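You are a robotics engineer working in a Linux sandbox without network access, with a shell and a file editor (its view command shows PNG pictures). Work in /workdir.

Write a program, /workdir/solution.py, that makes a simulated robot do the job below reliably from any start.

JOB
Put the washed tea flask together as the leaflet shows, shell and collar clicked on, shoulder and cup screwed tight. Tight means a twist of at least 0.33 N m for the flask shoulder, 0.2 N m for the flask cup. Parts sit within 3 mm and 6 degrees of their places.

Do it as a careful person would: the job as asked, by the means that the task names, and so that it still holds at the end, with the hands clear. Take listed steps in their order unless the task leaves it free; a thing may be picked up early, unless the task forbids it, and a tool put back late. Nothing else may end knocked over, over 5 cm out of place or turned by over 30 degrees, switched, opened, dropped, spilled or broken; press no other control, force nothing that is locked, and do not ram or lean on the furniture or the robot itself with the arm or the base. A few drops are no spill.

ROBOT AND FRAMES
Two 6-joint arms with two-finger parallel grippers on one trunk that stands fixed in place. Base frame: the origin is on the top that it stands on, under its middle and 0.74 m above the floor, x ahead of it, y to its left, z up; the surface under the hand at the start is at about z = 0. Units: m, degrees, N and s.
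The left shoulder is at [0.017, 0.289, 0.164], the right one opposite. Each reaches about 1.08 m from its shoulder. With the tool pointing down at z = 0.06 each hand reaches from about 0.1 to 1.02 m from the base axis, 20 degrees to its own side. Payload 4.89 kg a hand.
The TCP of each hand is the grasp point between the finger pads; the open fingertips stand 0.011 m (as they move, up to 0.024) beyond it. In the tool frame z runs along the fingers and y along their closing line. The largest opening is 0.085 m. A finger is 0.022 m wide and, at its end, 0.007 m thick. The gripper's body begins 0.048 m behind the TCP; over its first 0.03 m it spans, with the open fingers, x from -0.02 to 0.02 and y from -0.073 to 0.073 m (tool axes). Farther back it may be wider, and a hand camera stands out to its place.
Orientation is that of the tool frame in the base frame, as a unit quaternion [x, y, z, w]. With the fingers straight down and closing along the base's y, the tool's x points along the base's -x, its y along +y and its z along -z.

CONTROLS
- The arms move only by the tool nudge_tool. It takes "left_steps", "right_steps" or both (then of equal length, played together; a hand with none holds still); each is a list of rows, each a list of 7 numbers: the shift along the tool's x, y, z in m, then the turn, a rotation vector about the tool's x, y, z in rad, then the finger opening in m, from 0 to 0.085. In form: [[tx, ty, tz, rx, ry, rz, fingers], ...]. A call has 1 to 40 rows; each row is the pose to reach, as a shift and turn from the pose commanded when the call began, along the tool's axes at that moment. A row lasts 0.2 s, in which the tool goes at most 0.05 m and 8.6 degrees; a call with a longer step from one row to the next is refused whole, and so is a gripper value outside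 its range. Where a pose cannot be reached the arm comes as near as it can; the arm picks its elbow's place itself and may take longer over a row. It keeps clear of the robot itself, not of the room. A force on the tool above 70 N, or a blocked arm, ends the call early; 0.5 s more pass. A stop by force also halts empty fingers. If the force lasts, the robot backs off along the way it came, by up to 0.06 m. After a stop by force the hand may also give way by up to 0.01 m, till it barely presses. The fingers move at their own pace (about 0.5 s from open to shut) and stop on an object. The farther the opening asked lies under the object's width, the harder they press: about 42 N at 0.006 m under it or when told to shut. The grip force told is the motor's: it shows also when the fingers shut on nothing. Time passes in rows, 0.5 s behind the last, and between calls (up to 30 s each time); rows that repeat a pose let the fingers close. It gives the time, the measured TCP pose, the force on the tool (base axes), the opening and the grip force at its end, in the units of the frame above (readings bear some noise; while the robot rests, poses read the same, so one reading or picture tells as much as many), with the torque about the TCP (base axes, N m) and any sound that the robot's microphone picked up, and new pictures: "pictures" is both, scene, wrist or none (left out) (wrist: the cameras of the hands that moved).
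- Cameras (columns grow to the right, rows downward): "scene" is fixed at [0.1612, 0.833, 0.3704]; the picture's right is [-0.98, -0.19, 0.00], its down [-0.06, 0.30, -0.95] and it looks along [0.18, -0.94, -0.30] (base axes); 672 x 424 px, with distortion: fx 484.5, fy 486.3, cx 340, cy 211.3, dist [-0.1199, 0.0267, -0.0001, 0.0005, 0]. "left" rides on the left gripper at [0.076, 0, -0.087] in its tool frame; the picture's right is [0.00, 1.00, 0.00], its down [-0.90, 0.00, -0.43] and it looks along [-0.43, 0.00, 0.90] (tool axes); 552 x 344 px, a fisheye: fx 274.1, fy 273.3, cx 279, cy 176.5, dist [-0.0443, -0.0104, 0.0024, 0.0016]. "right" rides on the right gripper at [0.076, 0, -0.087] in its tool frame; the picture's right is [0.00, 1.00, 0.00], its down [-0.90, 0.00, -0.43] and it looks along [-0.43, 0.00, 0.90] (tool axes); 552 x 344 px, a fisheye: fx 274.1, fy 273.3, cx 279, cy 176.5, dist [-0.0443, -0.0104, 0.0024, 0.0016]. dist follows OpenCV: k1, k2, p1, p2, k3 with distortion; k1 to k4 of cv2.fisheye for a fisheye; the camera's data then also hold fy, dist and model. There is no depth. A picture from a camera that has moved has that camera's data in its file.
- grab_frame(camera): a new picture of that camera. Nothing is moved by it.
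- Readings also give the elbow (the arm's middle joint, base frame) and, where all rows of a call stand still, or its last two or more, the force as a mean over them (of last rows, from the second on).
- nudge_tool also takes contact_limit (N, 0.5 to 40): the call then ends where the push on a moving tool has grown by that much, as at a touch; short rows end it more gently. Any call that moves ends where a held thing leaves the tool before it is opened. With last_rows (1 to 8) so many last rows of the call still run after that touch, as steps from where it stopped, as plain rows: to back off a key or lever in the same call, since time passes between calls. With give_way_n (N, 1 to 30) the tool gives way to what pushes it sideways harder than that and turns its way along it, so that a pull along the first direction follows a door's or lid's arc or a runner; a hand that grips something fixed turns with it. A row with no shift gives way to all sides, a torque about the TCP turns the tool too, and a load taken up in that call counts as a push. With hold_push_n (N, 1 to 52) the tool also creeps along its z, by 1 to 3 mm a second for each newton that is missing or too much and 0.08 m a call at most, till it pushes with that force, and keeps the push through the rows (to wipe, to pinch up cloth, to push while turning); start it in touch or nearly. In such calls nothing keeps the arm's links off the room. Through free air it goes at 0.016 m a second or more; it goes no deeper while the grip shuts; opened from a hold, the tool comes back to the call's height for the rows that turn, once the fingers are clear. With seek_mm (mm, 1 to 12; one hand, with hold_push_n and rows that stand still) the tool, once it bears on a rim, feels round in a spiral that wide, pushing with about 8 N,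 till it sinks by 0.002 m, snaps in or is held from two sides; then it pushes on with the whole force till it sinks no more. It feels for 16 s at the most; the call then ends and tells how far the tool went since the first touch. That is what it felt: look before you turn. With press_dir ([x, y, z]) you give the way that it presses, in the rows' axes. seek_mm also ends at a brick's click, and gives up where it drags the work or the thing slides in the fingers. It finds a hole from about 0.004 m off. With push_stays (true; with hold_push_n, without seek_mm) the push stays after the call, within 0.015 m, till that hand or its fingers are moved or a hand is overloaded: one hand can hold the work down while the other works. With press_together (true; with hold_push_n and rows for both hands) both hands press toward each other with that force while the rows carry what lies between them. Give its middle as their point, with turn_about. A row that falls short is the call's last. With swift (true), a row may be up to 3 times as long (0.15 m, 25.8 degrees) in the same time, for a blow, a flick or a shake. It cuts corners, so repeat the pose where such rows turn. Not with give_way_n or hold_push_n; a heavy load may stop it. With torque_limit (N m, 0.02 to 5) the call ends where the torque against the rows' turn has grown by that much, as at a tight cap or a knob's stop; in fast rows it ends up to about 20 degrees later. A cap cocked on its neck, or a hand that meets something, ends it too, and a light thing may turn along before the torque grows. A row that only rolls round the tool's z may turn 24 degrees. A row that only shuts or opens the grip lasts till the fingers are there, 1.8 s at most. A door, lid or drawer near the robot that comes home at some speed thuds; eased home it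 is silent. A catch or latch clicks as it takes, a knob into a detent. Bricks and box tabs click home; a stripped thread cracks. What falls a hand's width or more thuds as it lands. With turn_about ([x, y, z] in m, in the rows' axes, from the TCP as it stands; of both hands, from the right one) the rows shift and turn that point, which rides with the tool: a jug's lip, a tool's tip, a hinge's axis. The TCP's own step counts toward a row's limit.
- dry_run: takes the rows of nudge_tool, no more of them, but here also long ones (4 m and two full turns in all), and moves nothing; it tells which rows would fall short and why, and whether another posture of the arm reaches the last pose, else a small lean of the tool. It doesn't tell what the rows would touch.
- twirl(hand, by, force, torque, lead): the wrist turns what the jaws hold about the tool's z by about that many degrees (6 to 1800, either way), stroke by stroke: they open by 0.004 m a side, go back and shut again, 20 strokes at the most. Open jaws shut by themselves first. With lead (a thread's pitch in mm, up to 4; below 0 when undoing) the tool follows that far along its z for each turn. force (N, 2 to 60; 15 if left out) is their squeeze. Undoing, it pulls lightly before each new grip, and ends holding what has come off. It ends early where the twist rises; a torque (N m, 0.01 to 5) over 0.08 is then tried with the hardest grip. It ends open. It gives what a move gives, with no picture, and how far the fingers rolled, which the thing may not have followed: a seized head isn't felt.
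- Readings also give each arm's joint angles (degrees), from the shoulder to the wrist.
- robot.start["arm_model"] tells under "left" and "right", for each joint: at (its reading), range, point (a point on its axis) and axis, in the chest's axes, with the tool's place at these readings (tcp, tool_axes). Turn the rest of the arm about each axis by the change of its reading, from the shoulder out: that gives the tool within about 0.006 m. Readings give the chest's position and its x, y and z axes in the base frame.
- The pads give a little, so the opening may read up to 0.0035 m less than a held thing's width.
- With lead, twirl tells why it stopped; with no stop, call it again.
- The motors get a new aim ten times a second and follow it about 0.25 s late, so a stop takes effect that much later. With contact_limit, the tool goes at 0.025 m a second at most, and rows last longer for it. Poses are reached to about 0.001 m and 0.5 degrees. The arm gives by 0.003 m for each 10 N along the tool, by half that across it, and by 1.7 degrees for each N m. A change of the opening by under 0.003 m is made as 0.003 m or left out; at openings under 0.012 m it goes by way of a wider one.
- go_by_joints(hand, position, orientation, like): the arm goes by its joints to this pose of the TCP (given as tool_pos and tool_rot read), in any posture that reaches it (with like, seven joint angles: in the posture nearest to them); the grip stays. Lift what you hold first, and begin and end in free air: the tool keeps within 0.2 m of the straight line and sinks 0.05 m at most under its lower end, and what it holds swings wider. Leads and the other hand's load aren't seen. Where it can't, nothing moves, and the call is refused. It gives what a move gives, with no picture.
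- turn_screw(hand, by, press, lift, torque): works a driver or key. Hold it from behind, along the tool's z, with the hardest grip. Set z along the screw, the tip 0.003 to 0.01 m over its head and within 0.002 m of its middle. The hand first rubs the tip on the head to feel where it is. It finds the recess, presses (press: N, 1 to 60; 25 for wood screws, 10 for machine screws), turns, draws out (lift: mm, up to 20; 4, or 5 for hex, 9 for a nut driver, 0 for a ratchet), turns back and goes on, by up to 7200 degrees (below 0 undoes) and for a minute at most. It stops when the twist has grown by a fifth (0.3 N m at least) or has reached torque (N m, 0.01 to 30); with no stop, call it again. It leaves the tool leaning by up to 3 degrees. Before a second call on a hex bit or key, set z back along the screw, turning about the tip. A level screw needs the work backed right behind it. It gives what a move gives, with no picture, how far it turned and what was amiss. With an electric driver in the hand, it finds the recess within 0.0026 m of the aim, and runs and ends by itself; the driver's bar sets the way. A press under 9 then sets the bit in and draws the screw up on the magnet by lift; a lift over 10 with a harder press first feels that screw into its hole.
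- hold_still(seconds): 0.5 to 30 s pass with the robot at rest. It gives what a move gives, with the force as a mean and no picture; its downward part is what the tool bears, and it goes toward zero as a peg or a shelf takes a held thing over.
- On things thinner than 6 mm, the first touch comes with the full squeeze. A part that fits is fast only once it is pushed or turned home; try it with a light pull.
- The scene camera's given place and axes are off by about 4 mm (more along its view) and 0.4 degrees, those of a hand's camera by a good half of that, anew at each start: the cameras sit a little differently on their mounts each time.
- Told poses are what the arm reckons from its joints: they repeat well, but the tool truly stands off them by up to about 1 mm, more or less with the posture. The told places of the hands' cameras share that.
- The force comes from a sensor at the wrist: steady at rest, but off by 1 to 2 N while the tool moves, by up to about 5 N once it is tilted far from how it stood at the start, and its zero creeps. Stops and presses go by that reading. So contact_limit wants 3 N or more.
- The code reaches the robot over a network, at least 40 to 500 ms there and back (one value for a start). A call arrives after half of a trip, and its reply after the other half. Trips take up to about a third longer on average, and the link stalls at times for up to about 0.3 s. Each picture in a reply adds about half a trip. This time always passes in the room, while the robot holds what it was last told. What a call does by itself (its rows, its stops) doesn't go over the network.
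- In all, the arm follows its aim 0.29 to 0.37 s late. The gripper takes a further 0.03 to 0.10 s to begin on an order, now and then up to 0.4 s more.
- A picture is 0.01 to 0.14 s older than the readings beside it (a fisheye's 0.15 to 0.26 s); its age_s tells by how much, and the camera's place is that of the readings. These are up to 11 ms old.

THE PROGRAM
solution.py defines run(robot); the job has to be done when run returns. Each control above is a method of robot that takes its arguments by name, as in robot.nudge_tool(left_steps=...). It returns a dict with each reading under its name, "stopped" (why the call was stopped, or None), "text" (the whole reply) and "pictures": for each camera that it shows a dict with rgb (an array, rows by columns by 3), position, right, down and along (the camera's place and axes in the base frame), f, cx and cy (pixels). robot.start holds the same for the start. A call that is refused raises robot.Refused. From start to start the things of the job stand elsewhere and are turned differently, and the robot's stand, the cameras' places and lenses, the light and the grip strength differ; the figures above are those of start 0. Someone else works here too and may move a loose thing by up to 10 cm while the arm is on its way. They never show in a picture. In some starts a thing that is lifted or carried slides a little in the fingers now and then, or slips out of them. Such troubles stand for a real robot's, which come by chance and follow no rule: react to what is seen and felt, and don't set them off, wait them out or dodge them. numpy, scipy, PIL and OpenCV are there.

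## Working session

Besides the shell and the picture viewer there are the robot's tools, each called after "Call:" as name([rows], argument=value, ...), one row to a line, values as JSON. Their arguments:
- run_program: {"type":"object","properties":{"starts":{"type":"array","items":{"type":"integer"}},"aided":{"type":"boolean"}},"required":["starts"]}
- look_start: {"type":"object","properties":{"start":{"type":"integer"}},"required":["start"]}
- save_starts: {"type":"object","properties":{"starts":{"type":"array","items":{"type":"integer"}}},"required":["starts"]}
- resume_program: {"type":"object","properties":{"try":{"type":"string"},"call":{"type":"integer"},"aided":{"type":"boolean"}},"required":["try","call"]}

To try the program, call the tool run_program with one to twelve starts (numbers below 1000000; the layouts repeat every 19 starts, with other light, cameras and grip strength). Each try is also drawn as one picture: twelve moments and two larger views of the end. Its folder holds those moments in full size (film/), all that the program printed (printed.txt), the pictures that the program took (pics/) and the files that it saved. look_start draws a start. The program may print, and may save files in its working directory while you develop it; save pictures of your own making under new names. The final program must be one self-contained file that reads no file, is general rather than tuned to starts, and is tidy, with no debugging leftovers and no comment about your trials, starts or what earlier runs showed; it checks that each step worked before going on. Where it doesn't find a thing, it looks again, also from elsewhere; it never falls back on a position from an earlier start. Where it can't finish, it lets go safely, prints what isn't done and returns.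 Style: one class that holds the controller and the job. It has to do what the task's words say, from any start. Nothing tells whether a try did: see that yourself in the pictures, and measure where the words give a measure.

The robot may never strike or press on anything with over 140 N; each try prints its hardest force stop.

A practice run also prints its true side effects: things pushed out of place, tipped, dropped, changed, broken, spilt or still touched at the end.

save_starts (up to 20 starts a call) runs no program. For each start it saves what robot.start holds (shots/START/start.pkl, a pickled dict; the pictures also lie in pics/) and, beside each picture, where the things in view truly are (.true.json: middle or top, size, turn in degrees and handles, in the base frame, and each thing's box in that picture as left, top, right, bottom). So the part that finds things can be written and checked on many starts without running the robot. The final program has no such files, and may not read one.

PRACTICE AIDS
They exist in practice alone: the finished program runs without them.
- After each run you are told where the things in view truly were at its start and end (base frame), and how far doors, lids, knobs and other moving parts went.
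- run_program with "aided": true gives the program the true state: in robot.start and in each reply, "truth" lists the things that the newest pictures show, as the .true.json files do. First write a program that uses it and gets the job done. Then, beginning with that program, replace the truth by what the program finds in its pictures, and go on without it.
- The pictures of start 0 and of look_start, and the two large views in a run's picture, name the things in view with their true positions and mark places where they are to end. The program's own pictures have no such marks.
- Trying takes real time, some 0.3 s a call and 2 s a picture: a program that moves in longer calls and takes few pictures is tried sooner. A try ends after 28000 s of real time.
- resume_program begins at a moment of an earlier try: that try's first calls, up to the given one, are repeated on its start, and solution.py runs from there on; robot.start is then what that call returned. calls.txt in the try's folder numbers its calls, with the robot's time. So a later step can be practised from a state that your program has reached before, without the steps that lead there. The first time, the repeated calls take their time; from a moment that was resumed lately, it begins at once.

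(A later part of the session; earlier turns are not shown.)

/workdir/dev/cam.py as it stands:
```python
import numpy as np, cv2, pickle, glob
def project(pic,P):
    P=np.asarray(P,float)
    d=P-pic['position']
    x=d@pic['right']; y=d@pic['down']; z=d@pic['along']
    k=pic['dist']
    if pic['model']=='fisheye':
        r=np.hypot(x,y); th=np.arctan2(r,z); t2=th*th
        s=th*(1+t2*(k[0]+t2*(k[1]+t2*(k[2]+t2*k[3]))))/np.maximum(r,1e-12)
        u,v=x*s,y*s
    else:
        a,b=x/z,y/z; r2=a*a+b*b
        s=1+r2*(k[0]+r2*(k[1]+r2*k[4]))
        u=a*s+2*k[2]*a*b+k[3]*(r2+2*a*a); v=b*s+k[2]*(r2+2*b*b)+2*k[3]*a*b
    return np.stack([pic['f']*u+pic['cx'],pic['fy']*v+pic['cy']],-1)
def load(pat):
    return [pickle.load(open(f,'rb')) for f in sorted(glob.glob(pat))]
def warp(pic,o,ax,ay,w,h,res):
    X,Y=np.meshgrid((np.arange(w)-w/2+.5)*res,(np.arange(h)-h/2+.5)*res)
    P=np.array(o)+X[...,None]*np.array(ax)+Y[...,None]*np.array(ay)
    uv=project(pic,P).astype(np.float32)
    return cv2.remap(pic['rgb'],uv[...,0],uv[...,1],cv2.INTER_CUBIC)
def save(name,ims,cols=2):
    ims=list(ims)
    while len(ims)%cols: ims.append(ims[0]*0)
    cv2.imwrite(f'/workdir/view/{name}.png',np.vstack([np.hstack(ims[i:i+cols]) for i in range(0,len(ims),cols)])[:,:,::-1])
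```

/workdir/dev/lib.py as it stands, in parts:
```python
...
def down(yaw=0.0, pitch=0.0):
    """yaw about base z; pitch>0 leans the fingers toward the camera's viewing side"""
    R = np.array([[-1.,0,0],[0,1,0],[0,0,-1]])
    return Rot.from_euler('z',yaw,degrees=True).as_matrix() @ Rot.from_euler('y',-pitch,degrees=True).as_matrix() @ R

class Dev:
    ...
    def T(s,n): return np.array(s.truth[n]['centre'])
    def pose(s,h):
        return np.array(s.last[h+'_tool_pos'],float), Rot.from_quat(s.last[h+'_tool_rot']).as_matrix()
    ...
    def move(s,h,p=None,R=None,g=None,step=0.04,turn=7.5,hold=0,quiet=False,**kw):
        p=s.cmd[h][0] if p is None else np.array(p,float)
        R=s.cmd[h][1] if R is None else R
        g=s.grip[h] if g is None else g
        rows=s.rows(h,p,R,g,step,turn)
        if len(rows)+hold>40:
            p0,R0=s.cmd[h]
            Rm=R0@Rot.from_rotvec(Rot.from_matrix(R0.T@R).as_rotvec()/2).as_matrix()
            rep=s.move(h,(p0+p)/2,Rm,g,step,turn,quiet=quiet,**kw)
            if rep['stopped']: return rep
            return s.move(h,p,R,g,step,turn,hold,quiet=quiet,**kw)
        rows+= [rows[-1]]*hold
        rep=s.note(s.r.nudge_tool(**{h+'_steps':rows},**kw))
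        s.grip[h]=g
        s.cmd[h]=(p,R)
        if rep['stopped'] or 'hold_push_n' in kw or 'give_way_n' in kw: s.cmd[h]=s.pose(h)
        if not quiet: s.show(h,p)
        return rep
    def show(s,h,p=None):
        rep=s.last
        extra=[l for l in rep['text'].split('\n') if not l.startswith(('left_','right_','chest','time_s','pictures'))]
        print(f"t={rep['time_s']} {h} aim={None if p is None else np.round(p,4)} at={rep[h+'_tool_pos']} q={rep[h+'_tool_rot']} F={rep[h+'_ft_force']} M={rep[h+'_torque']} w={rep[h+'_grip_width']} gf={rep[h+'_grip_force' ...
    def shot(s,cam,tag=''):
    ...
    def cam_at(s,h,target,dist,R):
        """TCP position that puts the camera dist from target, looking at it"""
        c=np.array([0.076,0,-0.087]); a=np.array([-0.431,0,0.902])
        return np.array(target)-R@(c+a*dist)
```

View /workdir/view/a.png

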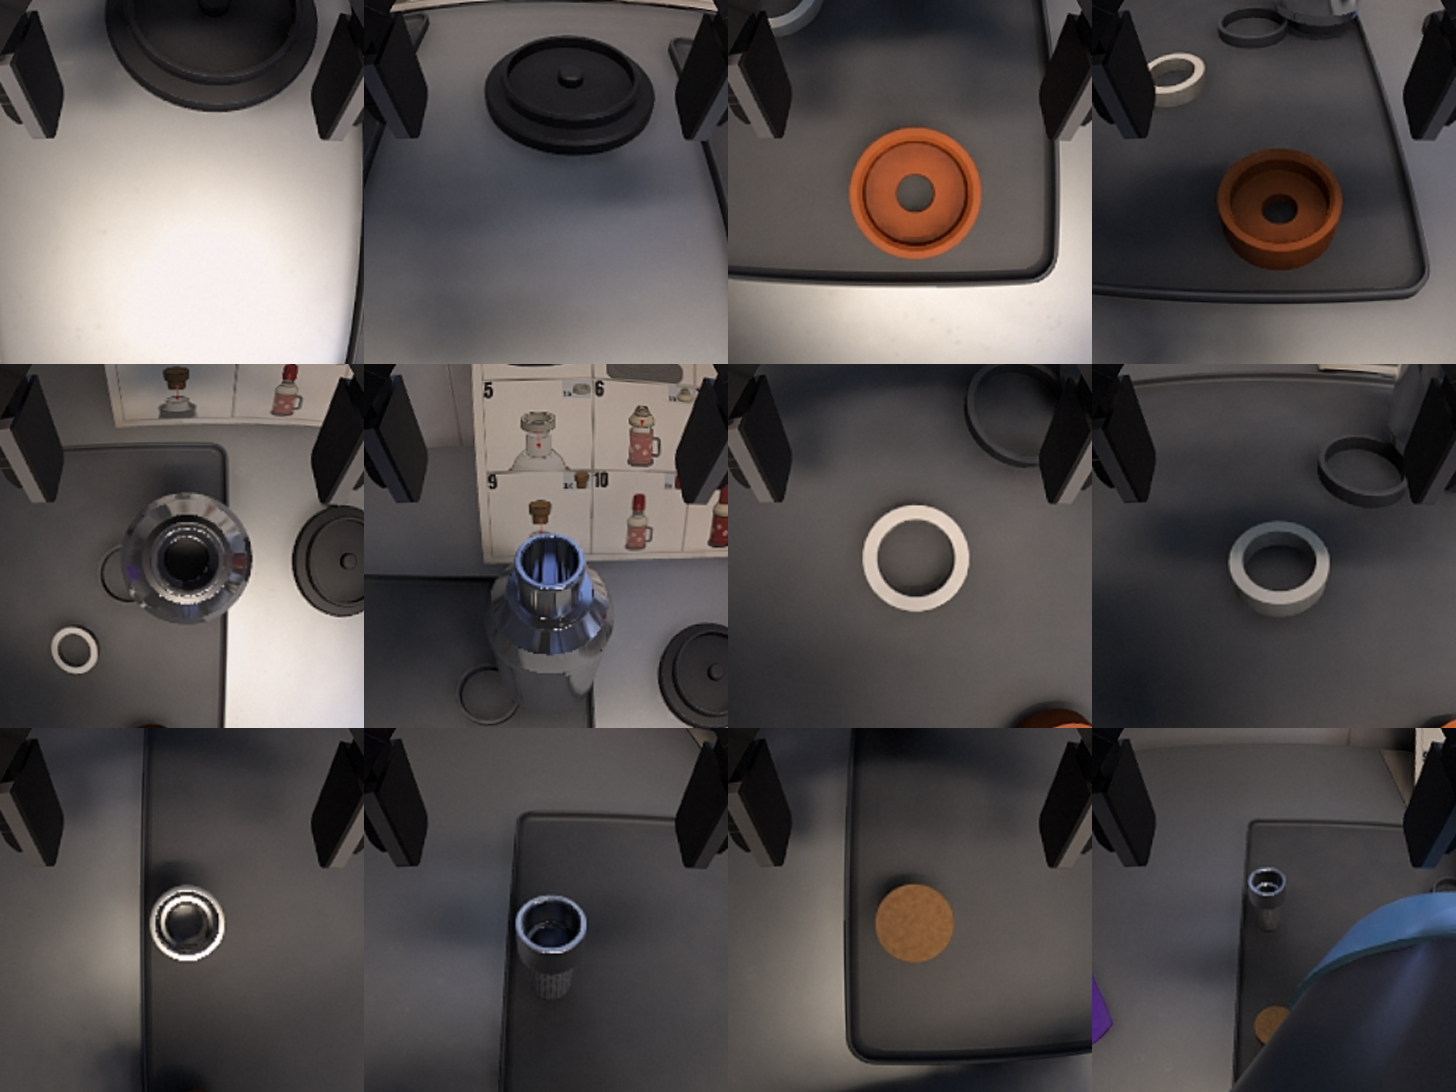

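View /workdir/view/b.png

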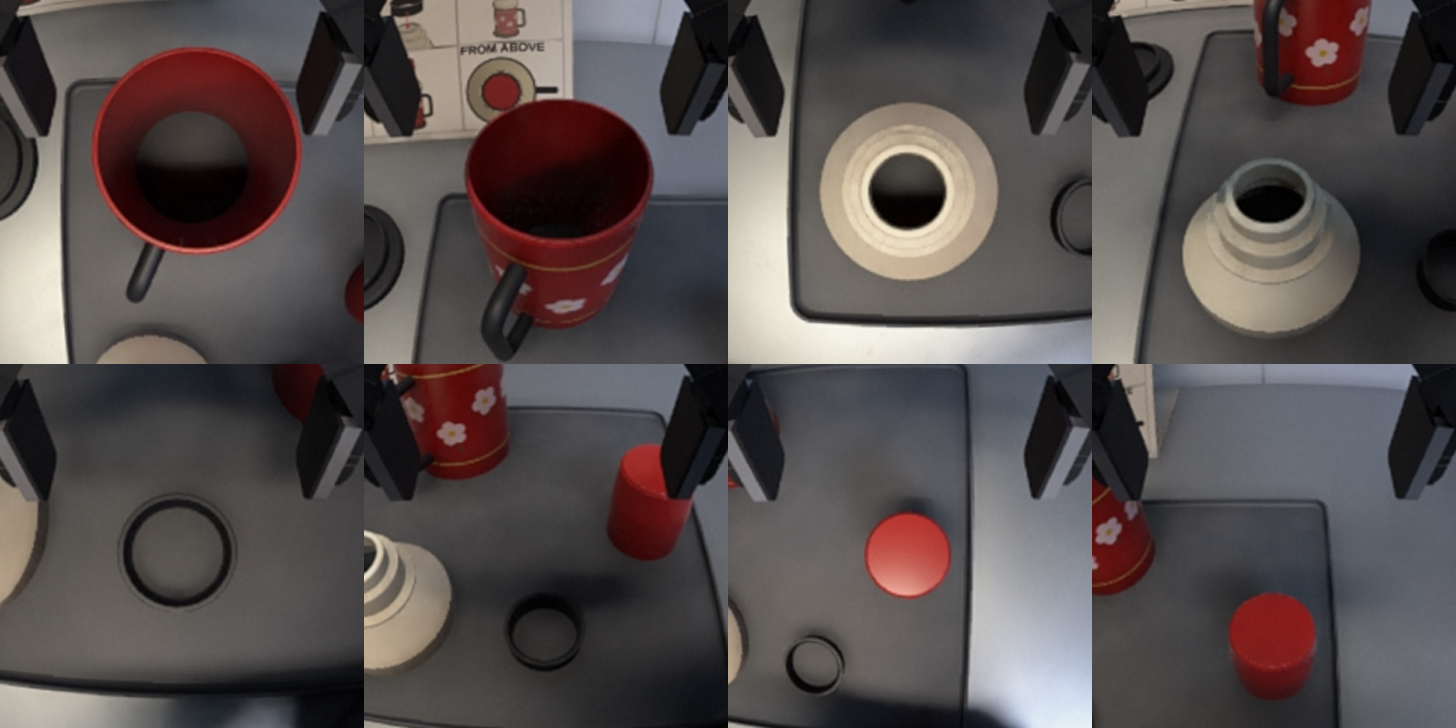

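```bash
cd /workdir; cat >> dev/lib.py <<'E'

def tip(w):
    return 0.011+np.sqrt(0.0567**2-(0.037-(0.085-w)/2)**2)-0.043
def axis_of(t):
    c=np.array(t['centre'][:2])
    if 'shell' in t['name']:
        a=np.radians(t['yaw']); 
    return c
E
cat > dev/ex3.py <<'E'
def run(robot):
    d=Dev(robot)
    for h in ('left','right'):
        d.move(h,d.cmd[h][0]*[1,1,0]+[0,0,0.35],quiet=True)
    spec={'pad':(0.056,0.012),'liner':(0.031,0.022),'seal':(0.044,0.008),'strainer':(0.03,0.012),'cork':(0.033,0.009),
          'shell':(0.002,0.02),'shoulder':(0.042,0.010),'collar':(0.052,0.010),'cup':(0.06,0.02)}
    for h,o,sg,names in (('left','right',1,['pad','liner','seal','strainer','cork']),('right','left',-1,['shell','shoulder','collar','cup'])):
        d.move(h,[0.4,0.35*sg,0.35],down(),quiet=True)
        for n in names:
            Ro=down(90*sg,64.5)
            d.move(o,[0.4,-0.2*sg,0.33],Ro,quiet=True)
            w,depth=spec[n]
            c=d.T(n)
            d.move(h,[c[0]+0.02,c[1],0.3],down(),g=0.085,quiet=True)
            d.shot(h,'x')
            t=d.truth[n]; c=d.T(n); top=t['foot_top_z'][1]; H=t['size'][2]
            yaw=0
            if n=='shell':
                c=c+[0,-0.046,0]
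            R=down(yaw)
            p=np.array([c[0],c[1],top-depth+tip(w)])
            d.move(h,[p[0],p[1],0.3],R,g=min(0.085,w+0.025),quiet=True)
            d.move(h,p+[0,0,0.03],hold=1,quiet=True)
            d.move(h,p,step=0.01,hold=1,contact_limit=8)
            d.move(h,g=max(0,w-0.006),hold=2)
            d.move(h,[p[0],p[1],0.42],hold=3)
            d.shot(h,n+'_own')
            q=np.array([0.36,0.03*sg,0.27+H/2+tip(w)-depth])
            d.move(h,[q[0],q[1],0.42],down(90*sg),quiet=True)
            d.move(h,q,hold=1,quiet=True)
            ctr=np.array([q[0],q[1],0.27])
            if n=='shell': ctr=ctr+down(90*sg)@[0,0.046,0]
            dist=0.17 if H<0.1 else 0.24
            for k,pitch in enumerate((64.5,100)):
                Ro=down(90*sg,pitch)
                d.move(o,d.cam_at(o,ctr,dist,Ro),Ro,hold=2)
                d.shot(o,f'{n}_side{k}')
            d.move(o,[0.4,-0.2*sg,0.33],down(90*sg,64.5),quiet=True)
            d.move(h,[q[0],q[1],0.42],quiet=True)
            d.move(h,[p[0],p[1],0.42],R,quiet=True)
            d.move(h,p+[0,0,0.02],quiet=True)
            d.move(h,p,step=0.01,hold=1,contact_limit=8)
            d.move(h,g=min(0.085,w+0.025),hold=1,quiet=True)
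            d.move(h,[p[0],p[1],0.3],quiet=True)
        d.move(o,[0.4,-0.35*sg,0.35],down(),quiet=True)
        d.move(h,[0.4,0.35*sg,0.35],down(),g=0.085,quiet=True)
E
cat dev/lib.py dev/ex3.py > solution.py
```

```text
(no output)
```

Call:
run_program(starts=[5], aided=true)

```text
start 5: the program ran to its end; ended at 341 s after 206 calls; force stops 7, the hardest at 137 N; side effects: none; picture: runs/005_start5/film.png
truly, at the start (base frame, m): flask foot middle [0.371, 0.005, 0.01], turned -110.0 degrees; liner pad middle [0.344, 0.129, 0.014], turned -19.0 degrees; flask liner middle [0.514, 0.124, 0.097], turned -58.0 degrees; neck seal middle [0.365, 0.263, 0.01], turned 24.0 degrees; tea strainer middle [0.479, 0.278, 0.035], turned -45.0 degrees; flask cork middle [0.417, 0.379, 0.02], turned 39.0 degrees; flask shell middle [0.442, -0.2, 0.072], turned -56.0 degrees; flask shoulder middle [0.277, -0.159, 0.039], turned -92.0 degrees; pouring collar middle [0.257, -0.273, 0.012], turned -92.0 degrees; flask cup middle [0.384, -0.353, 0.039], turned 104.0 degrees; grey draining tray middle [0.359, -0.248, 0.006], turned -92.0 degrees; grey draining tray middle [0.392, 0.254, 0.007], turned -90.0 degrees; tea flask leaflet middle [0.68, -0.008, 0.133], turned -89.0 degrees
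truly, at the end (base frame, m): flask foot middle [0.371, 0.005, 0.01], turned -110.0 degrees; liner pad middle [0.343, 0.129, 0.014], turned -18.0 degrees; flask liner middle [0.436, 0.131, 0.041], turned -91.0 degrees; neck seal middle [0.365, 0.26, 0.01], turned 18.0 degrees; tea strainer middle [0.471, 0.297, 0.035], turned -45.0 degrees; flask cork middle [0.417, 0.379, 0.02], turned 39.0 degrees; flask shell middle [0.438, -0.194, 0.072], turned -58.0 degrees; flask shoulder middle [0.275, -0.153, 0.039], turned -93.0 degrees; pouring collar middle [0.255, -0.267, 0.012], turned -93.0 degrees; flask cup middle [0.357, -0.377, 0.043], turned 101.0 degrees; grey draining tray middle [0.392, 0.254, 0.007], turned -90.0 degrees; grey draining tray middle [0.356, -0.242, 0.006], turned -93.0 degrees; tea flask leaflet middle [0.68, -0.008, 0.133], turned -89.0 degrees
04, -0.348, 0.0723] q=[-0.002, 1.0, 0.001, -0.001] F=[0.0, 0.3, 0.9] M=[-0.03, 0.0, 0.02] w=0.0853 gf=0.0 J=[-11.5, -12.1, 0.0, 144.6, 132.5, 90.0, -11.6] | ["right joints allow a turn about the tool's z of: [180.0, -160.0]", 'hardest press of base, trunk or arm so far: 75 N', 'stops so far: 7, the hardest at 137 N']
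t=311.1 right aim=[ 0.381  -0.348   0.0721] at=[0.3804, -0.348, 0.0725] q=[-0.002, 1.0, 0.0, -0.001] F=[-0.4, -0.1, 0.9] M=[-0.01, -0.05, 0.02] w=0.058 gf=15.8 J=[-11.5, -12.1, 0.0, 144.6, 132.4, 90.0, -11.6] | ["right joints allow a turn about the tool's z of: [180.0, -160.0]", 'hardest press of base, trunk or arm so far: 75 N', 'stops so far: 7, the hardest at 137 N']
t=314.3 right aim=[ 0.381 -0.348  0.42 ] at=[0.38, -0.3485, 0.4202] q=[-0.002, 1.0, 0.0, -0.001] F=[0.2, 0.1, 0.0] M=[0.0, 0.02, 0.0] w=0.058 gf=15.8 J=[-11.6, -24.5, 0.0, 98.0, 73.4, 90.0, -11.7] | ["right joints allow a turn about the tool's z of: [180.0, -160.0]", 'hardest press of base, trunk or arm so far: 75 N', 'stops so far: 7, the hardest at 137 N']
t=320.8 left aim=[0.36   0.0287 0.301 ] at=[0.3504, -0.0355, 0.2917] q=[0.478, 0.549, -0.466, 0.503] F=[0.0, -2.3, 2.2] M=[0.33, -0.03, 0.07] w=0.0853 gf=0.1 J=[15.9, 19.2, 0.0, 137.0, 237.2, 22.2, -6.5] | ["left joints allow a turn about the tool's z of: [160.0, -180.0]", 'hardest press of base, trunk or arm so far: 75 N', 'stops so far: 8, the hardest at 137 N', 'stopped in row 4 (right hand): the force on the tool passed its limit at 106 N (the readings are from after the stop) (hand on the other arm); the commanded pose is now the measured one']
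t=322.2 left aim=[0.36   0.0358 0.2612] at=[0.3573, 0.0059, 0.2741] q=[0.474, 0.492, -0.514, 0.519] F=[-0.4, -3.1, 2.7] M=[0.41, -0.02, 0.01] w=0.0853 gf=0.1 J=[7.3, 29.8, 0.0, 129.3, 273.0, 9.5, 24.4] | ['left hand out of reach, approached as far as the arm can: row 2 (row 2: joint 4 at its end (1 is at the shoulder); short by 0.034 m and 7.0 degrees)', "left joints allow a turn about the tool's z of: [200.0, -150.0]", 'hardest press of base, trunk or arm so far: 75 N', 'stops so far: 8, the hardest at 137 N']
t=332.6 right aim=[ 0.381  -0.348   0.0721] at=[0.3583, -0.3744, 0.0899] q=[0.033, 0.999, -0.02, 0.006] F=[-0.1, 0.0, 0.7] M=[0.02, -0.02, 0.01] w=0.058 gf=15.6 J=[-15.9, -20.0, 0.0, 146.6, 127.8, 92.0, -12.1] | ["right joints allow a turn about the tool's z of: [180.0, -160.0]", 'hardest press of base, trunk or arm so far: 75 N', 'stops so far: 8, the hardest at 137 N']
```

```bash
cd /workdir; python3 - <<'E'
import re
for l in open('runs/005_start5/printed.txt'):
    l=re.sub(r'"(left|right) joints allow[^"]*",? ?','',l); l=re.sub(r"'(hardest press|stops so far)[^']*',? ?",'',l)
    l=re.sub(r' q=\[[^]]*\]','',l); l=re.sub(r' M=\[[^]]*\]','',l); l=re.sub(r' J=\[[^]]*\]','',l)
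    if '| []' not in l or 'gf=0.' not in l: print(l.strip()[:330])
E
```

```text
t=18.2 left aim=[0.344 0.129 0.032] at=[0.3437, 0.1292, 0.0322] F=[-0.2, -0.4, 0.4] w=0.0512 gf=3.6 | []
t=21.6 left aim=[0.344 0.129 0.42 ] at=[0.3435, 0.1295, 0.4198] F=[0.0, 0.3, -0.8] w=0.0512 gf=4.4 | []
t=30.8 right aim=[ 0.36   -0.0358  0.2612] at=[0.3596, -0.0339, 0.2763] F=[-0.2, 2.4, 0.6] w=0.0853 gf=0.1 | ["right hand out of reach, approached as far as the arm can: row 4 (row 4: the arm can't take that pose from this posture; short by 0.006 m and 6.0 degrees)", ]
t=41.3 left aim=[0.344 0.129 0.032] at=[0.3443, 0.1292, 0.0322] F=[-0.4, 0.3, 0.1] w=0.0512 gf=4.2 | []
t=54.9 left aim=[0.514  0.124  0.1908] at=[0.5139, 0.1236, 0.191] F=[-0.7, 0.0, 0.3] w=0.0319 gf=40.6 | []
t=57.4 left aim=[0.514 0.124 0.42 ] at=[0.5138, 0.1239, 0.4198] F=[-0.2, -0.1, -2.5] w=0.0319 gf=41.0 | []
t=65.0 right aim=[ 0.36   -0.0987  0.301 ] at=[0.3259, 0.0678, 0.2872] F=[15.6, -0.1, -3.8] w=0.0856 gf=1.1 | []
t=66.3 right aim=[ 0.36   -0.0927  0.2205] at=[0.3221, 0.0816, 0.2629] F=[5.0, 0.1, -0.6] w=0.0853 gf=1.0 | ['right hand out of reach, approached as far as the arm can: row 2 (row 2: joint 4 at its end (1 is at the shoulder); short by 0.003 m and 2.0 degrees)', 'the right forearm leant on something, up to 10 N']
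t=76.5 left aim=[0.514  0.124  0.1908] at=[0.514, 0.1242, 0.1924] F=[-0.2, 0.1, -1.3] w=0.0307 gf=27.4 | ["stopped in row 3 (left hand): the force on the tool changed by as much as was asked; the commanded pose now lies on the row's line, as far along as the tool got"]
t=89.7 left aim=[0.364  0.263  0.0302] at=[0.3645, 0.2633, 0.0305] F=[-0.2, 0.5, 2.7] w=0.0363 gf=2.3 | []
t=93.1 left aim=[0.364 0.263 0.42 ] at=[0.3637, 0.2632, 0.42] F=[-0.3, 0.2, -0.3] w=0.0363 gf=1.6 | []
t=99.5 right aim=[ 0.36   -0.0287  0.301 ] at=[0.3564, 0.0002, 0.373] F=[0.5, 1.4, 0.7] w=0.0853 gf=0.1 | ['stopped in row 3 (left hand): the force on the tool passed its limit at 93 N (the readings are from after the stop) (hand on the other arm); the commanded pose is now the measured one']
t=101.4 right aim=[ 0.36   -0.0358  0.2612] at=[0.3583, -0.0227, 0.3003] F=[-0.6, 2.4, 0.8] w=0.0853 gf=0.1 | ["right hand out of reach, approached as far as the arm can: row 4 (row 4: the arm can't take that pose from this posture; short by 0.018 m and 5.0 degrees)", ]
t=112.1 left aim=[0.364  0.263  0.0302] at=[0.3643, 0.263, 0.0299] F=[0.1, -0.4, 0.0] w=0.0375 gf=1.7 | []
t=125.2 left aim=[0.479  0.278  0.0779] at=[0.4798, 0.2784, 0.0785] F=[-0.9, -0.5, 3.5] w=0.0316 gf=40.7 | []
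t=128.3 left aim=[0.479 0.278 0.42 ] at=[0.4788, 0.2787, 0.4197] F=[-0.6, 0.0, -0.5] w=0.0316 gf=41.1 | []
t=135.3 right aim=[ 0.36   -0.0287  0.301 ] at=[0.3444, 0.0751, 0.3251] F=[1.2, -1.6, -1.6] w=0.0859 gf=2.3 | ['stopped in row 6 (left hand): the force on the tool passed its limit at 102 N (the readings are from after the stop) (hand on the other arm); the commanded pose is now the measured one']
t=137.7 right aim=[ 0.36   -0.0358  0.2612] at=[0.3448, 0.0243, 0.3133] F=[-0.1, 2.6, 0.2] w=0.0853 gf=0.0 | ['right hand out of reach, approached as far as the arm can: row 3 (row 3: joint 4 at its end (1 is at the shoulder); short by 0.013 m and 2.0 degrees)', 'the right forearm leant on something, up to 99 N', 'stopped in row
t=149.7 left aim=[0.479  0.278  0.0779] at=[0.4705, 0.298, 0.086] F=[-0.1, -0.2, 0.2] w=0.0316 gf=40.4 | []
t=163.0 left aim=[0.417  0.379  0.0496] at=[0.4054, 0.3964, 0.0583] F=[-2.5, -0.8, 8.3] w=0.0276 gf=1.2 | []
t=175.4 right aim=[ 0.36   -0.0358  0.2612] at=[0.36, -0.0333, 0.2752] F=[-0.1, 2.4, 1.3] w=0.0853 gf=0.1 | ["right hand out of reach, approached as far as the arm can: row 4 (row 4: the arm can't take that pose from this posture; short by 0.006 m and 6.0 degrees)", ]
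t=185.4 left aim=[0.417  0.379  0.0496] at=[0.4052, 0.3963, 0.0587] F=[-0.7, 0.0, 1.4] w=0.0273 gf=0.2 | ["stopped in row 3 (left hand): the force on the tool changed by as much as was asked; the commanded pose now lies on the row's line, as far along as the tool got"]
t=207.4 right aim=[ 0.441  -0.245   0.1435] at=[0.4016, -0.0073, 0.0878] F=[0.9, 0.6, 0.6] w=0.0 gf=34.0 | []
t=210.2 right aim=[ 0.441 -0.245  0.42 ] at=[0.4015, -0.111, 0.3441] F=[0.2, 0.2, 0.4] w=0.0 gf=33.6 | []
t=218.5 left aim=[0.406  0.0927 0.2205] at=[0.4065, 0.094, 0.2436] F=[-0.4, -3.4, 2.7] w=0.0853 gf=0.0 | ['left hand out of reach, approached as far as the arm can: row 4 (row 4: joint 6 at its end (1 is at the shoulder); short by 0.007 m and 4.0 degrees)', ]
t=228.7 right aim=[ 0.441  -0.245   0.1435] at=[0.4016, -0.0073, 0.0875] F=[0.6, 0.4, 0.8] w=0.0 gf=33.7 | []
t=250.6 left aim=[0.36   0.0287 0.301 ] at=[0.3819, 0.1118, 0.346] F=[6.5, 6.6, 5.1] w=0.0828 gf=0.1 | ['left hand out of reach, approached as far as the arm can: row 5 (row 5: the arm would meet the other arm; short by 0.025 m and 0.0 degrees)', 'stopped in row 5 (right hand): the force on the tool passed its limit at 80 N (the
t=252.4 left aim=[0.36   0.0358 0.2612] at=[0.3801, 0.0873, 0.3222] F=[8.0, 14.6, 3.6] w=0.0803 gf=0.2 | ['stopped in row 5 (right hand): the force on the tool passed its limit at 76 N (the readings are from after the stop) (hand on the other arm); the commanded pose is now the measured one']
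t=272.9 right aim=[ 0.258  -0.273   0.0309] at=[0.2126, -0.0268, 0.0128] F=[1.5, -6.1, 9.5] w=0.0809 gf=4.4 | ["stopped in row 1 (right hand): the force on the tool changed by as much as was asked; the commanded pose now lies on the row's line, as far along as the tool got"]
t=275.1 right aim=[ 0.2126 -0.0268  0.0128] at=[0.2125, -0.0284, 0.0137] F=[0.9, -3.6, 3.5] w=0.0487 gf=3.1 | []
t=288.2 left aim=[0.36   0.0358 0.2612] at=[0.3576, 0.0299, 0.2744] F=[0.0, -3.3, 2.1] w=0.0853 gf=0.1 | ["left hand out of reach, approached as far as the arm can: row 4 (row 4: the arm can't take that pose from this posture; short by 0.007 m and 6.0 degrees)", ]
t=298.2 right aim=[ 0.258  -0.273   0.0309] at=[0.2597, -0.273, 0.0407] F=[0.6, 0.0, 2.5] w=0.0459 gf=0.3 | ["right hand out of reach, approached as far as the arm can: row 2 (row 2: the arm would meet the robot's body; short by 0.011 m and 0.0 degrees)", "stopped in row 2 (right hand): the force on the tool changed by as much a
t=311.1 right aim=[ 0.381  -0.348   0.0721] at=[0.3804, -0.348, 0.0725] F=[-0.4, -0.1, 0.9] w=0.058 gf=15.8 | []
t=314.3 right aim=[ 0.381 -0.348  0.42 ] at=[0.38, -0.3485, 0.4202] F=[0.2, 0.1, 0.0] w=0.058 gf=15.8 | []
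t=320.8 left aim=[0.36   0.0287 0.301 ] at=[0.3504, -0.0355, 0.2917] F=[0.0, -2.3, 2.2] w=0.0853 gf=0.1 | ['stopped in row 4 (right hand): the force on the tool passed its limit at 106 N (the readings are from after the stop) (hand on the other arm); the commanded pose is now the measured one']
t=322.2 left aim=[0.36   0.0358 0.2612] at=[0.3573, 0.0059, 0.2741] F=[-0.4, -3.1, 2.7] w=0.0853 gf=0.1 | ['left hand out of reach, approached as far as the arm can: row 2 (row 2: joint 4 at its end (1 is at the shoulder); short by 0.034 m and 7.0 degrees)', ]
t=332.6 right aim=[ 0.381  -0.348   0.0721] at=[0.3583, -0.3744, 0.0899] F=[-0.1, 0.0, 0.7] w=0.058 gf=15.6 | []
```

View /workdir/runs/005_start5/film.png

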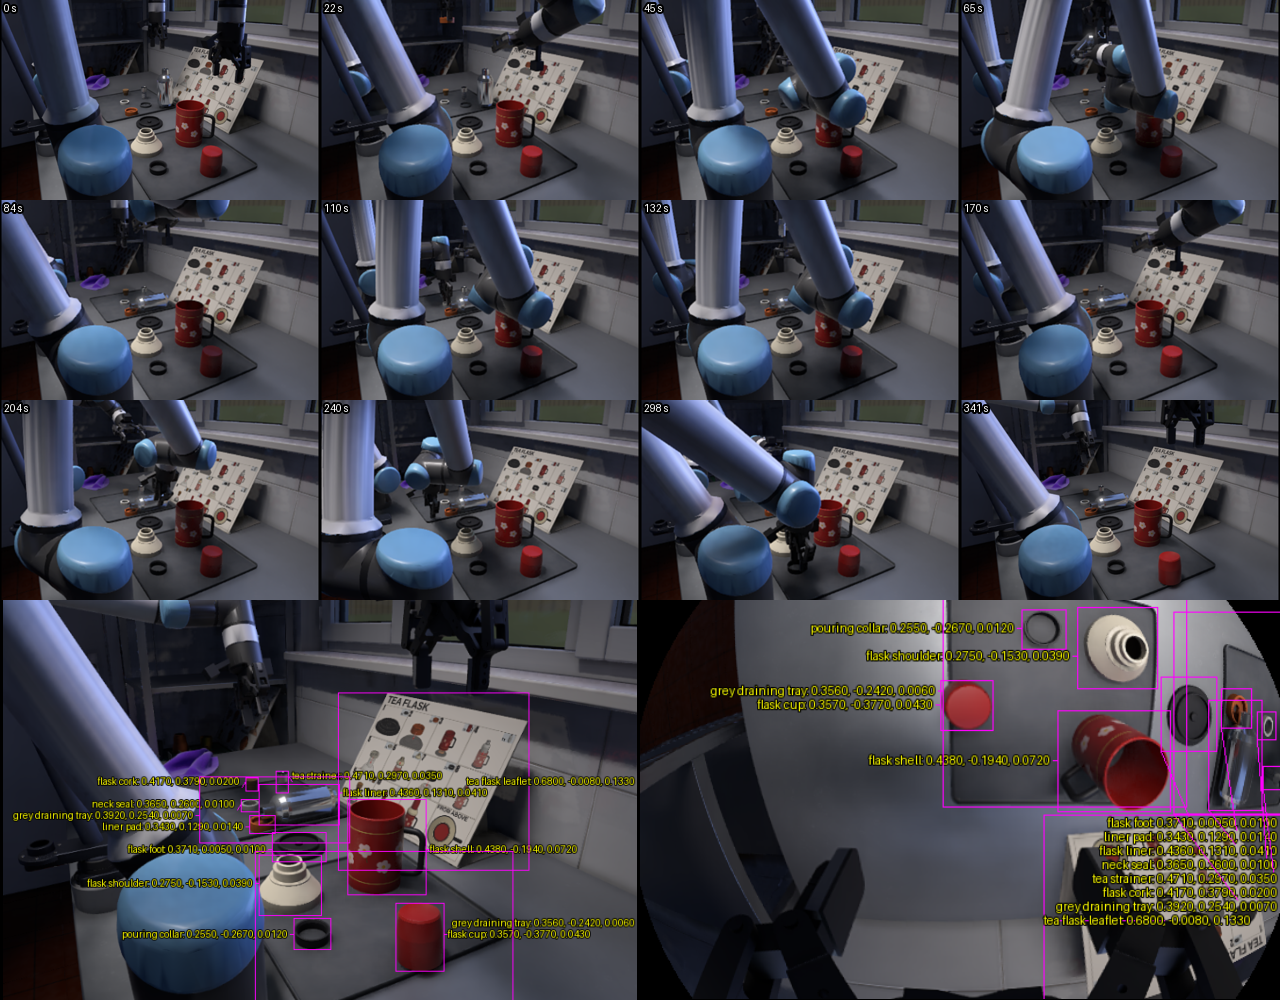

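```bash
cd /workdir; ls runs/005_start5/*.pkl | xargs -n1 basename | tr '\n' ' '; python3 - <<'E'
import sys; sys.path.insert(0,'dev')
from cam import *
f=lambda p:cv2.resize(p['rgb'][::-1,::-1][0:300,123:423],None,fx=1.2,fy=1.2,interpolation=cv2.INTER_CUBIC)
P=[]
for n in ('pad_own','pad_side0','pad_side1','liner_own','liner_side0','seal_own','seal_side0','strainer_own','cork_own','cork_side0','cup_own','cup_side1'):
    P+=load(f'runs/005_start5/shot*_{n}.pkl')
save('a',[f(p) for p in P],4)
E
```

```text
shot_001_x.pkl shot_002_pad_own.pkl shot_003_pad_side0.pkl shot_004_pad_side1.pkl shot_005_x.pkl shot_006_liner_own.pkl shot_007_liner_side0.pkl shot_008_liner_side1.pkl shot_009_x.pkl shot_010_seal_own.pkl shot_011_seal_side0.pkl shot_012_seal_side1.pkl shot_013_x.pkl shot_014_strainer_own.pkl shot_015_strainer_side0.pkl shot_016_strainer_side1.pkl shot_017_x.pkl shot_018_cork_own.pkl shot_019_cork_side0.pkl shot_020_cork_side1.pkl shot_021_x.pkl shot_022_shell_own.pkl shot_023_shell_side0.pkl shot_024_shell_side1.pkl shot_025_x.pkl shot_026_shoulder_own.pkl shot_027_shoulder_side0.pkl shot_028_shoulder_side1.pkl shot_029_x.pkl shot_030_collar_own.pkl shot_031_collar_side0.pkl shot_032_collar_side1.pkl shot_033_x.pkl shot_034_cup_own.pkl shot_035_cup_side0.pkl shot_036_cup_side1.pkl 
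```

View /workdir/view/a.png

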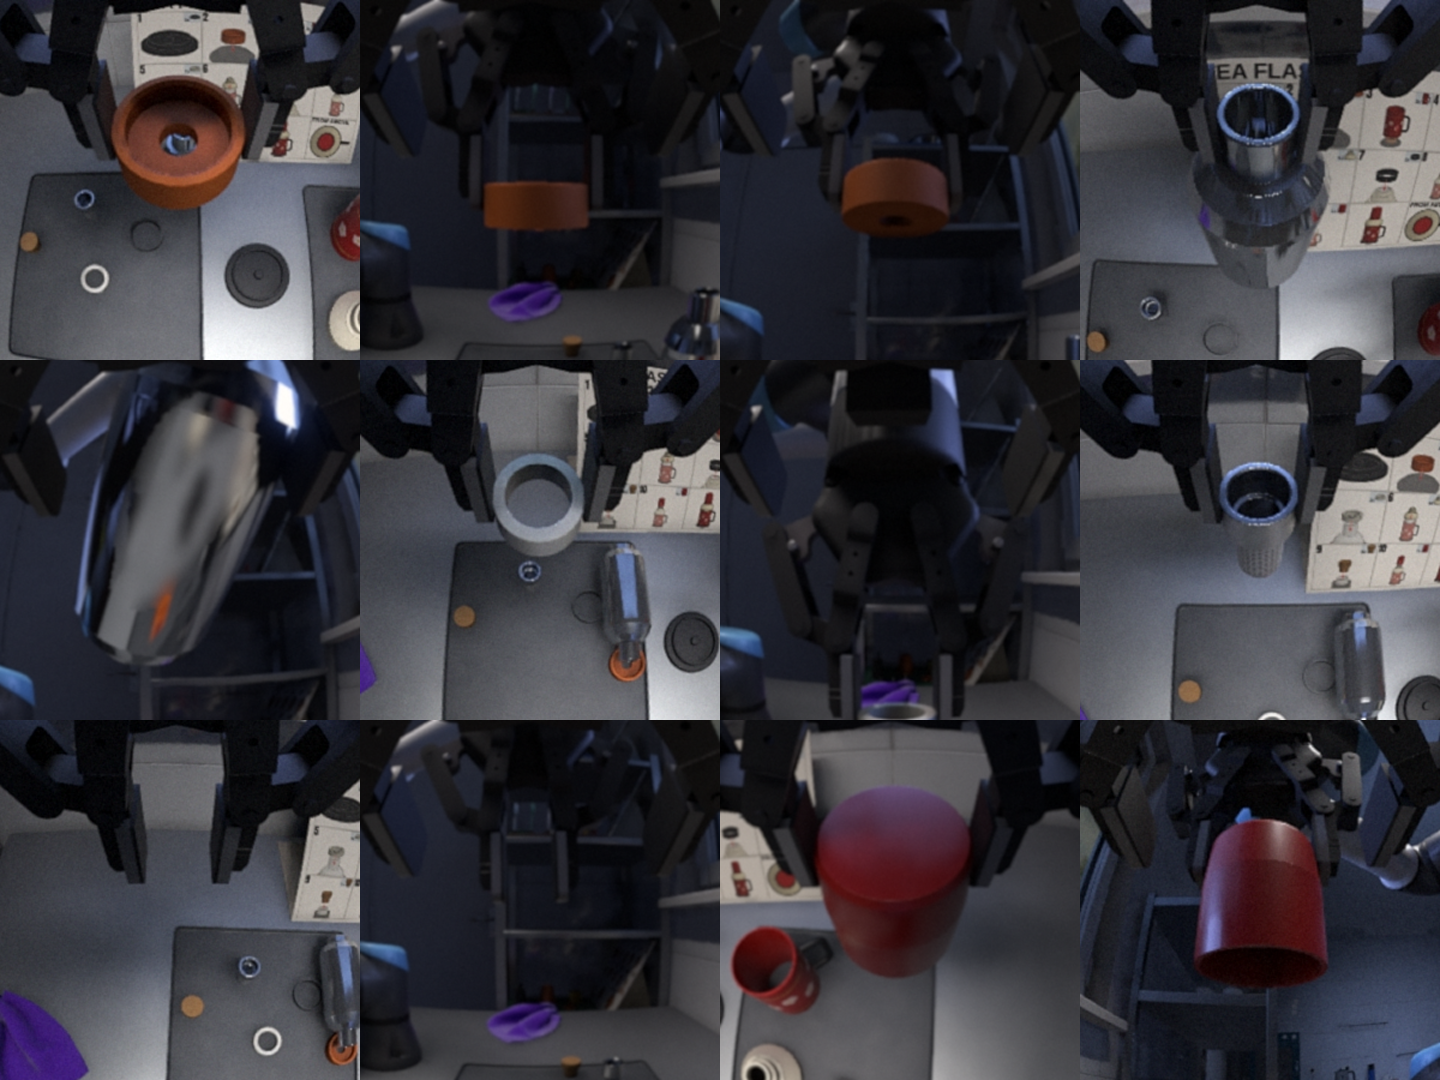

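```bash
cd /workdir; python3 - <<'E'
s=open('dev/lib.py').read()
s=s.replace("""        if rep['stopped'] or 'hold_push_n' in kw or 'give_way_n' in kw: s.cmd[h]=s.pose(h)
        if not quiet: s.show(h,p)
""","""        short='out of reach' in rep['text']
        if rep['stopped'] or short or 'hold_push_n' in kw or 'give_way_n' in kw: s.cmd[h]=s.pose(h)
        if not quiet or short or rep['stopped']: s.show(h,p)
        if short or 'passed its limit' in rep['text']: raise RuntimeError('short or force stop')
""")
s=s.replace("""if not l.startswith(('left_','right_','chest','time_s','pictures'))]""","""if not l.startswith(('left_','right_','chest','time_s','pictures','left joints','right joints'))]""")
s=s.replace("""q={rep[h+'_tool_rot']} ""","""yaw={s.yaw(h):.1f} """).replace(""" J={rep[h+'_joint angles']}""","")
s=s.replace("""    def show(s""","""    def yaw(s,h):
        R=s.pose(h)[1]; return np.degrees(np.arctan2(-R[0,1],R[1,1]))
    def tell(s,*names):
        for n in names:
            t=s.truth[n]; print('   truth',n,t['centre'],'yaw',t['yaw'],'tilt',t['tilt'],t['foot_top_z'],t['size'])
    def axis(s,n):
        t=s.truth[n]; c=np.array(t['centre'][:2])
        if n=='shell':
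            a=np.radians(t['yaw']); c=c-0.021*np.array([np.cos(a),np.sin(a)])
        return c
    def over(s,h,xy,z,R=None,g=None):
        p=s.cmd[h][0]
        if p[2]<z-0.001: s.move(h,[p[0],p[1],z],quiet=True)
        s.move(h,[xy[0],xy[1],max(z,s.cmd[h][0][2])],R,g,quiet=True)
    def z(s,h,z,**kw):
        p=s.cmd[h][0]; return s.move(h,[p[0],p[1],z],**kw)
    def show(s""")
s=s[:s.index('def axis_of')]
open('dev/lib.py','w').write(s)
E
cat > dev/ex4.py <<'E'
def run(robot):
    d=Dev(robot)
    for h,sg in (('left',1),('right',-1)):
        d.over(h,[0.42,0.3*sg],0.33,down())
    h='left'
    d.shot(h,'ov')
    c=d.axis('pad')
    d.over(h,c,0.2,g=0.08); d.z(h,0.08,quiet=True,hold=1); d.shot(h,'pad')
    d.z(h,0.012+tip(0.054),hold=1); d.move(h,g=0.052,hold=2)
    d.z(h,0.08,hold=1); d.shot(h,'padheld'); d.tell('pad','foot')
    off=d.axis('pad')-c
    f=d.axis('foot')
    d.move(h,[*(f-off),0.08],quiet=True); d.z(h,0.055,hold=1); d.shot(h,'padover'); d.tell('pad','foot')
    d.z(h,0.025,contact_limit=4,step=0.002,hold=1); d.shot(h,'padon'); d.tell('pad','foot')
    d.move(h,g=0.064,hold=2); d.z(h,0.1,hold=1); d.shot(h,'padrel'); d.tell('pad','foot')
    d.over(h,[0.42,0.3],0.33,down(),g=0.085)
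    h='right'
    c=d.axis('shell'); a=d.truth['shell']['yaw']; print('shell',c,a)
    # pinch a quarter turn from the handle
    pin=a-90
    yaw=(pin+90+90)%180-90
    u=np.array([np.cos(np.radians(pin)),np.sin(np.radians(pin))])
    d.over(h,c+0.046*u,0.25,down(yaw),g=0.025); d.z(h,0.19,hold=1); d.shot(h,'shell')
    d.z(h,0.139-0.022+0.024,hold=1,contact_limit=8); d.move(h,g=0,hold=3)
    d.z(h,0.20,hold=3); d.shot(h,'shellheld'); d.tell('shell')
    off=d.axis('shell')-d.cmd[h][0][:2]; print('off',off)
    turn=(110-a+180)%360-180
    if yaw+turn>150: turn-=360
    print('yaw',yaw,'turn',turn)
    Rz=Rot.from_euler('z',turn,degrees=True).as_matrix()[:2,:2]
    f=d.axis('foot')
    d.z(h,0.33,quiet=True)
    d.over(h,f-Rz@off,0.33,down(yaw+turn)); d.z(h,0.175,hold=2); d.shot(h,'shellover'); d.tell('shell','foot'); print(d.axis('shell'))
    d.z(h,0.135,contact_limit=4,step=0.002,hold=2); d.shot(h,'shellon'); d.tell('shell','foot'); print(d.axis('shell'))
    for k in range(8):
        rep=d.z(h,d.cmd[h][0][2]-0.0015,hold=2)
        if rep[h+'_ft_force'][2]>30: break
    d.shot(h,'shellon'); d.tell('shell','foot'); print(d.axis('shell'))
E
cat dev/lib.py dev/ex4.py > solution.py
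```

```text
(no output)
```

Call:
run_program(starts=[5], aided=true)

```text
start 5: the program ran to its end; ended at 62 s after 44 calls; force stops 0; side effects: teaflask shell is still touched; picture: runs/006_start5/film.png
truly, at the start (base frame, m): flask foot middle [0.371, 0.005, 0.01], turned -110.0 degrees; liner pad middle [0.344, 0.129, 0.014], turned -19.0 degrees; flask liner middle [0.514, 0.124, 0.097], turned -58.0 degrees; neck seal middle [0.365, 0.263, 0.01], turned 24.0 degrees; tea strainer middle [0.479, 0.278, 0.035], turned -45.0 degrees; flask cork middle [0.417, 0.379, 0.02], turned 39.0 degrees; flask shell middle [0.442, -0.2, 0.072], turned -56.0 degrees; flask shoulder middle [0.277, -0.159, 0.039], turned -92.0 degrees; pouring collar middle [0.257, -0.273, 0.012], turned -92.0 degrees; flask cup middle [0.384, -0.353, 0.039], turned 104.0 degrees; grey draining tray middle [0.359, -0.248, 0.006], turned -92.0 degrees; grey draining tray middle [0.392, 0.254, 0.007], turned -90.0 degrees; tea flask leaflet middle [0.68, -0.008, 0.133], turned -89.0 degrees
truly, at the end (base frame, m): flask foot middle [0.371, 0.005, 0.01], turned -110.0 degrees; liner pad middle [0.371, 0.006, 0.02], turned -18.0 degrees; flask liner middle [0.514, 0.124, 0.097], turned -58.0 degrees; neck seal middle [0.365, 0.263, 0.01], turned 24.0 degrees; tea strainer middle [0.479, 0.278, 0.035], turned -45.0 degrees; flask cork middle [0.417, 0.379, 0.02], turned 39.0 degrees; flask shell middle [0.364, 0.025, 0.078], turned 110.0 degrees; flask shoulder middle [0.277, -0.159, 0.039], turned -92.0 degrees; pouring collar middle [0.257, -0.273, 0.012], turned -92.0 degrees; flask cup middle [0.384, -0.353, 0.039], turned 104.0 degrees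; tea flask leaflet middle [0.68, -0.008, 0.133], turned -89.0 degrees; grey draining tray middle [0.392, 0.254, 0.007], turned -90.0 degrees; grey draining tray middle [0.359, -0.248, 0.006], turned -92.0 degrees
 0.5, 1.0] M=[-0.02, 0.03, 0.02] w=0.004 gf=38.5 | []
t=37.8 right aim=[ 0.3921 -0.2083  0.2   ] at=[0.3921, -0.2081, 0.2003] yaw=-56.1 F=[0.6, -0.2, -0.4] M=[0.02, 0.13, 0.01] w=0.004 gf=38.1 | []
   truth shell [0.441, -0.201, 0.131] yaw -56.0 tilt 0 [0.063, 0.198] [0.136, 0.094, 0.135]
off [0.03713573 0.02472287]
yaw -56.0 turn 166.0
t=46.9 right aim=[0.413 0.02  0.175] at=[0.413, 0.0205, 0.1755] yaw=110.0 F=[0.8, -0.3, -0.1] M=[0.06, 0.06, 0.0] w=0.004 gf=37.8 | []
   truth shell [0.364, 0.025, 0.106] yaw 110.0 tilt 0 [0.038, 0.173] [0.136, 0.094, 0.135]
   truth foot [0.371, 0.005, 0.01] yaw -110.0 tilt 0 [0.0, 0.019] [0.108, 0.108, 0.019]
[0.37118242 0.00526645]
t=50.9 right aim=[0.413 0.02  0.135] at=[0.4134, 0.0205, 0.1485] yaw=110.0 F=[0.8, 0.3, 1.4] M=[-0.04, 0.09, 0.01] w=0.004 gf=38.3 | ["stopped in row 16 (right hand): the force on the tool changed by as much as was asked; the commanded pose now lies on the row's line, as far along as the tool got"]
   truth shell [0.364, 0.025, 0.079] yaw 110.0 tilt 0 [0.011, 0.146] [0.136, 0.094, 0.135]
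   truth foot [0.371, 0.005, 0.01] yaw -110.0 tilt 0 [0.0, 0.019] [0.108, 0.108, 0.019]
[0.37118242 0.00526645]
t=52.5 right aim=[0.4134 0.0205 0.147 ] at=[0.4135, 0.0205, 0.1485] yaw=110.0 F=[0.7, 0.0, 3.2] M=[-0.05, 0.12, 0.01] w=0.004 gf=38.0 | []
t=53.8 right aim=[0.4134 0.0205 0.1455] at=[0.4138, 0.0207, 0.1483] yaw=110.0 F=[0.6, -0.4, 8.0] M=[-0.06, 0.21, 0.01] w=0.004 gf=39.3 | []
t=55.2 right aim=[0.4134 0.0205 0.144 ] at=[0.4138, 0.0204, 0.1483] yaw=110.0 F=[0.7, 1.0, 9.9] M=[-0.09, 0.15, 0.01] w=0.004 gf=38.5 | []
t=56.6 right aim=[0.4134 0.0205 0.1425] at=[0.4138, 0.0206, 0.1482] yaw=110.0 F=[0.9, -0.6, 12.3] M=[-0.07, 0.09, 0.01] w=0.004 gf=38.5 | []
t=57.9 right aim=[0.4134 0.0205 0.141 ] at=[0.4141, 0.0204, 0.1477] yaw=110.0 F=[0.7, 0.0, 16.0] M=[-0.04, 0.2, 0.01] w=0.004 gf=38.5 | []
t=59.3 right aim=[0.4134 0.0205 0.1395] at=[0.4142, 0.0207, 0.1472] yaw=110.0 F=[1.5, -0.1, 17.9] M=[-0.11, 0.18, 0.01] w=0.004 gf=38.4 | []
t=60.6 right aim=[0.4134 0.0205 0.138 ] at=[0.4137, 0.0207, 0.147] yaw=110.0 F=[-0.7, -2.0, 21.5] M=[-0.1, 0.18, 0.02] w=0.004 gf=38.3 | []
t=62.0 right aim=[0.4134 0.0205 0.1365] at=[0.414, 0.0207, 0.147] yaw=110.0 F=[-1.5, -1.0, 23.9] M=[-0.1, 0.24, 0.01] w=0.004 gf=38.4 | []
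   truth shell [0.364, 0.025, 0.078] yaw 110.0 tilt 0 [0.01, 0.146] [0.136, 0.094, 0.135]
   truth foot [0.371, 0.005, 0.01] yaw -110.0 tilt 0 [0.0, 0.019] [0.108, 0.108, 0.019]
[0.37118242 0.00526645]
```

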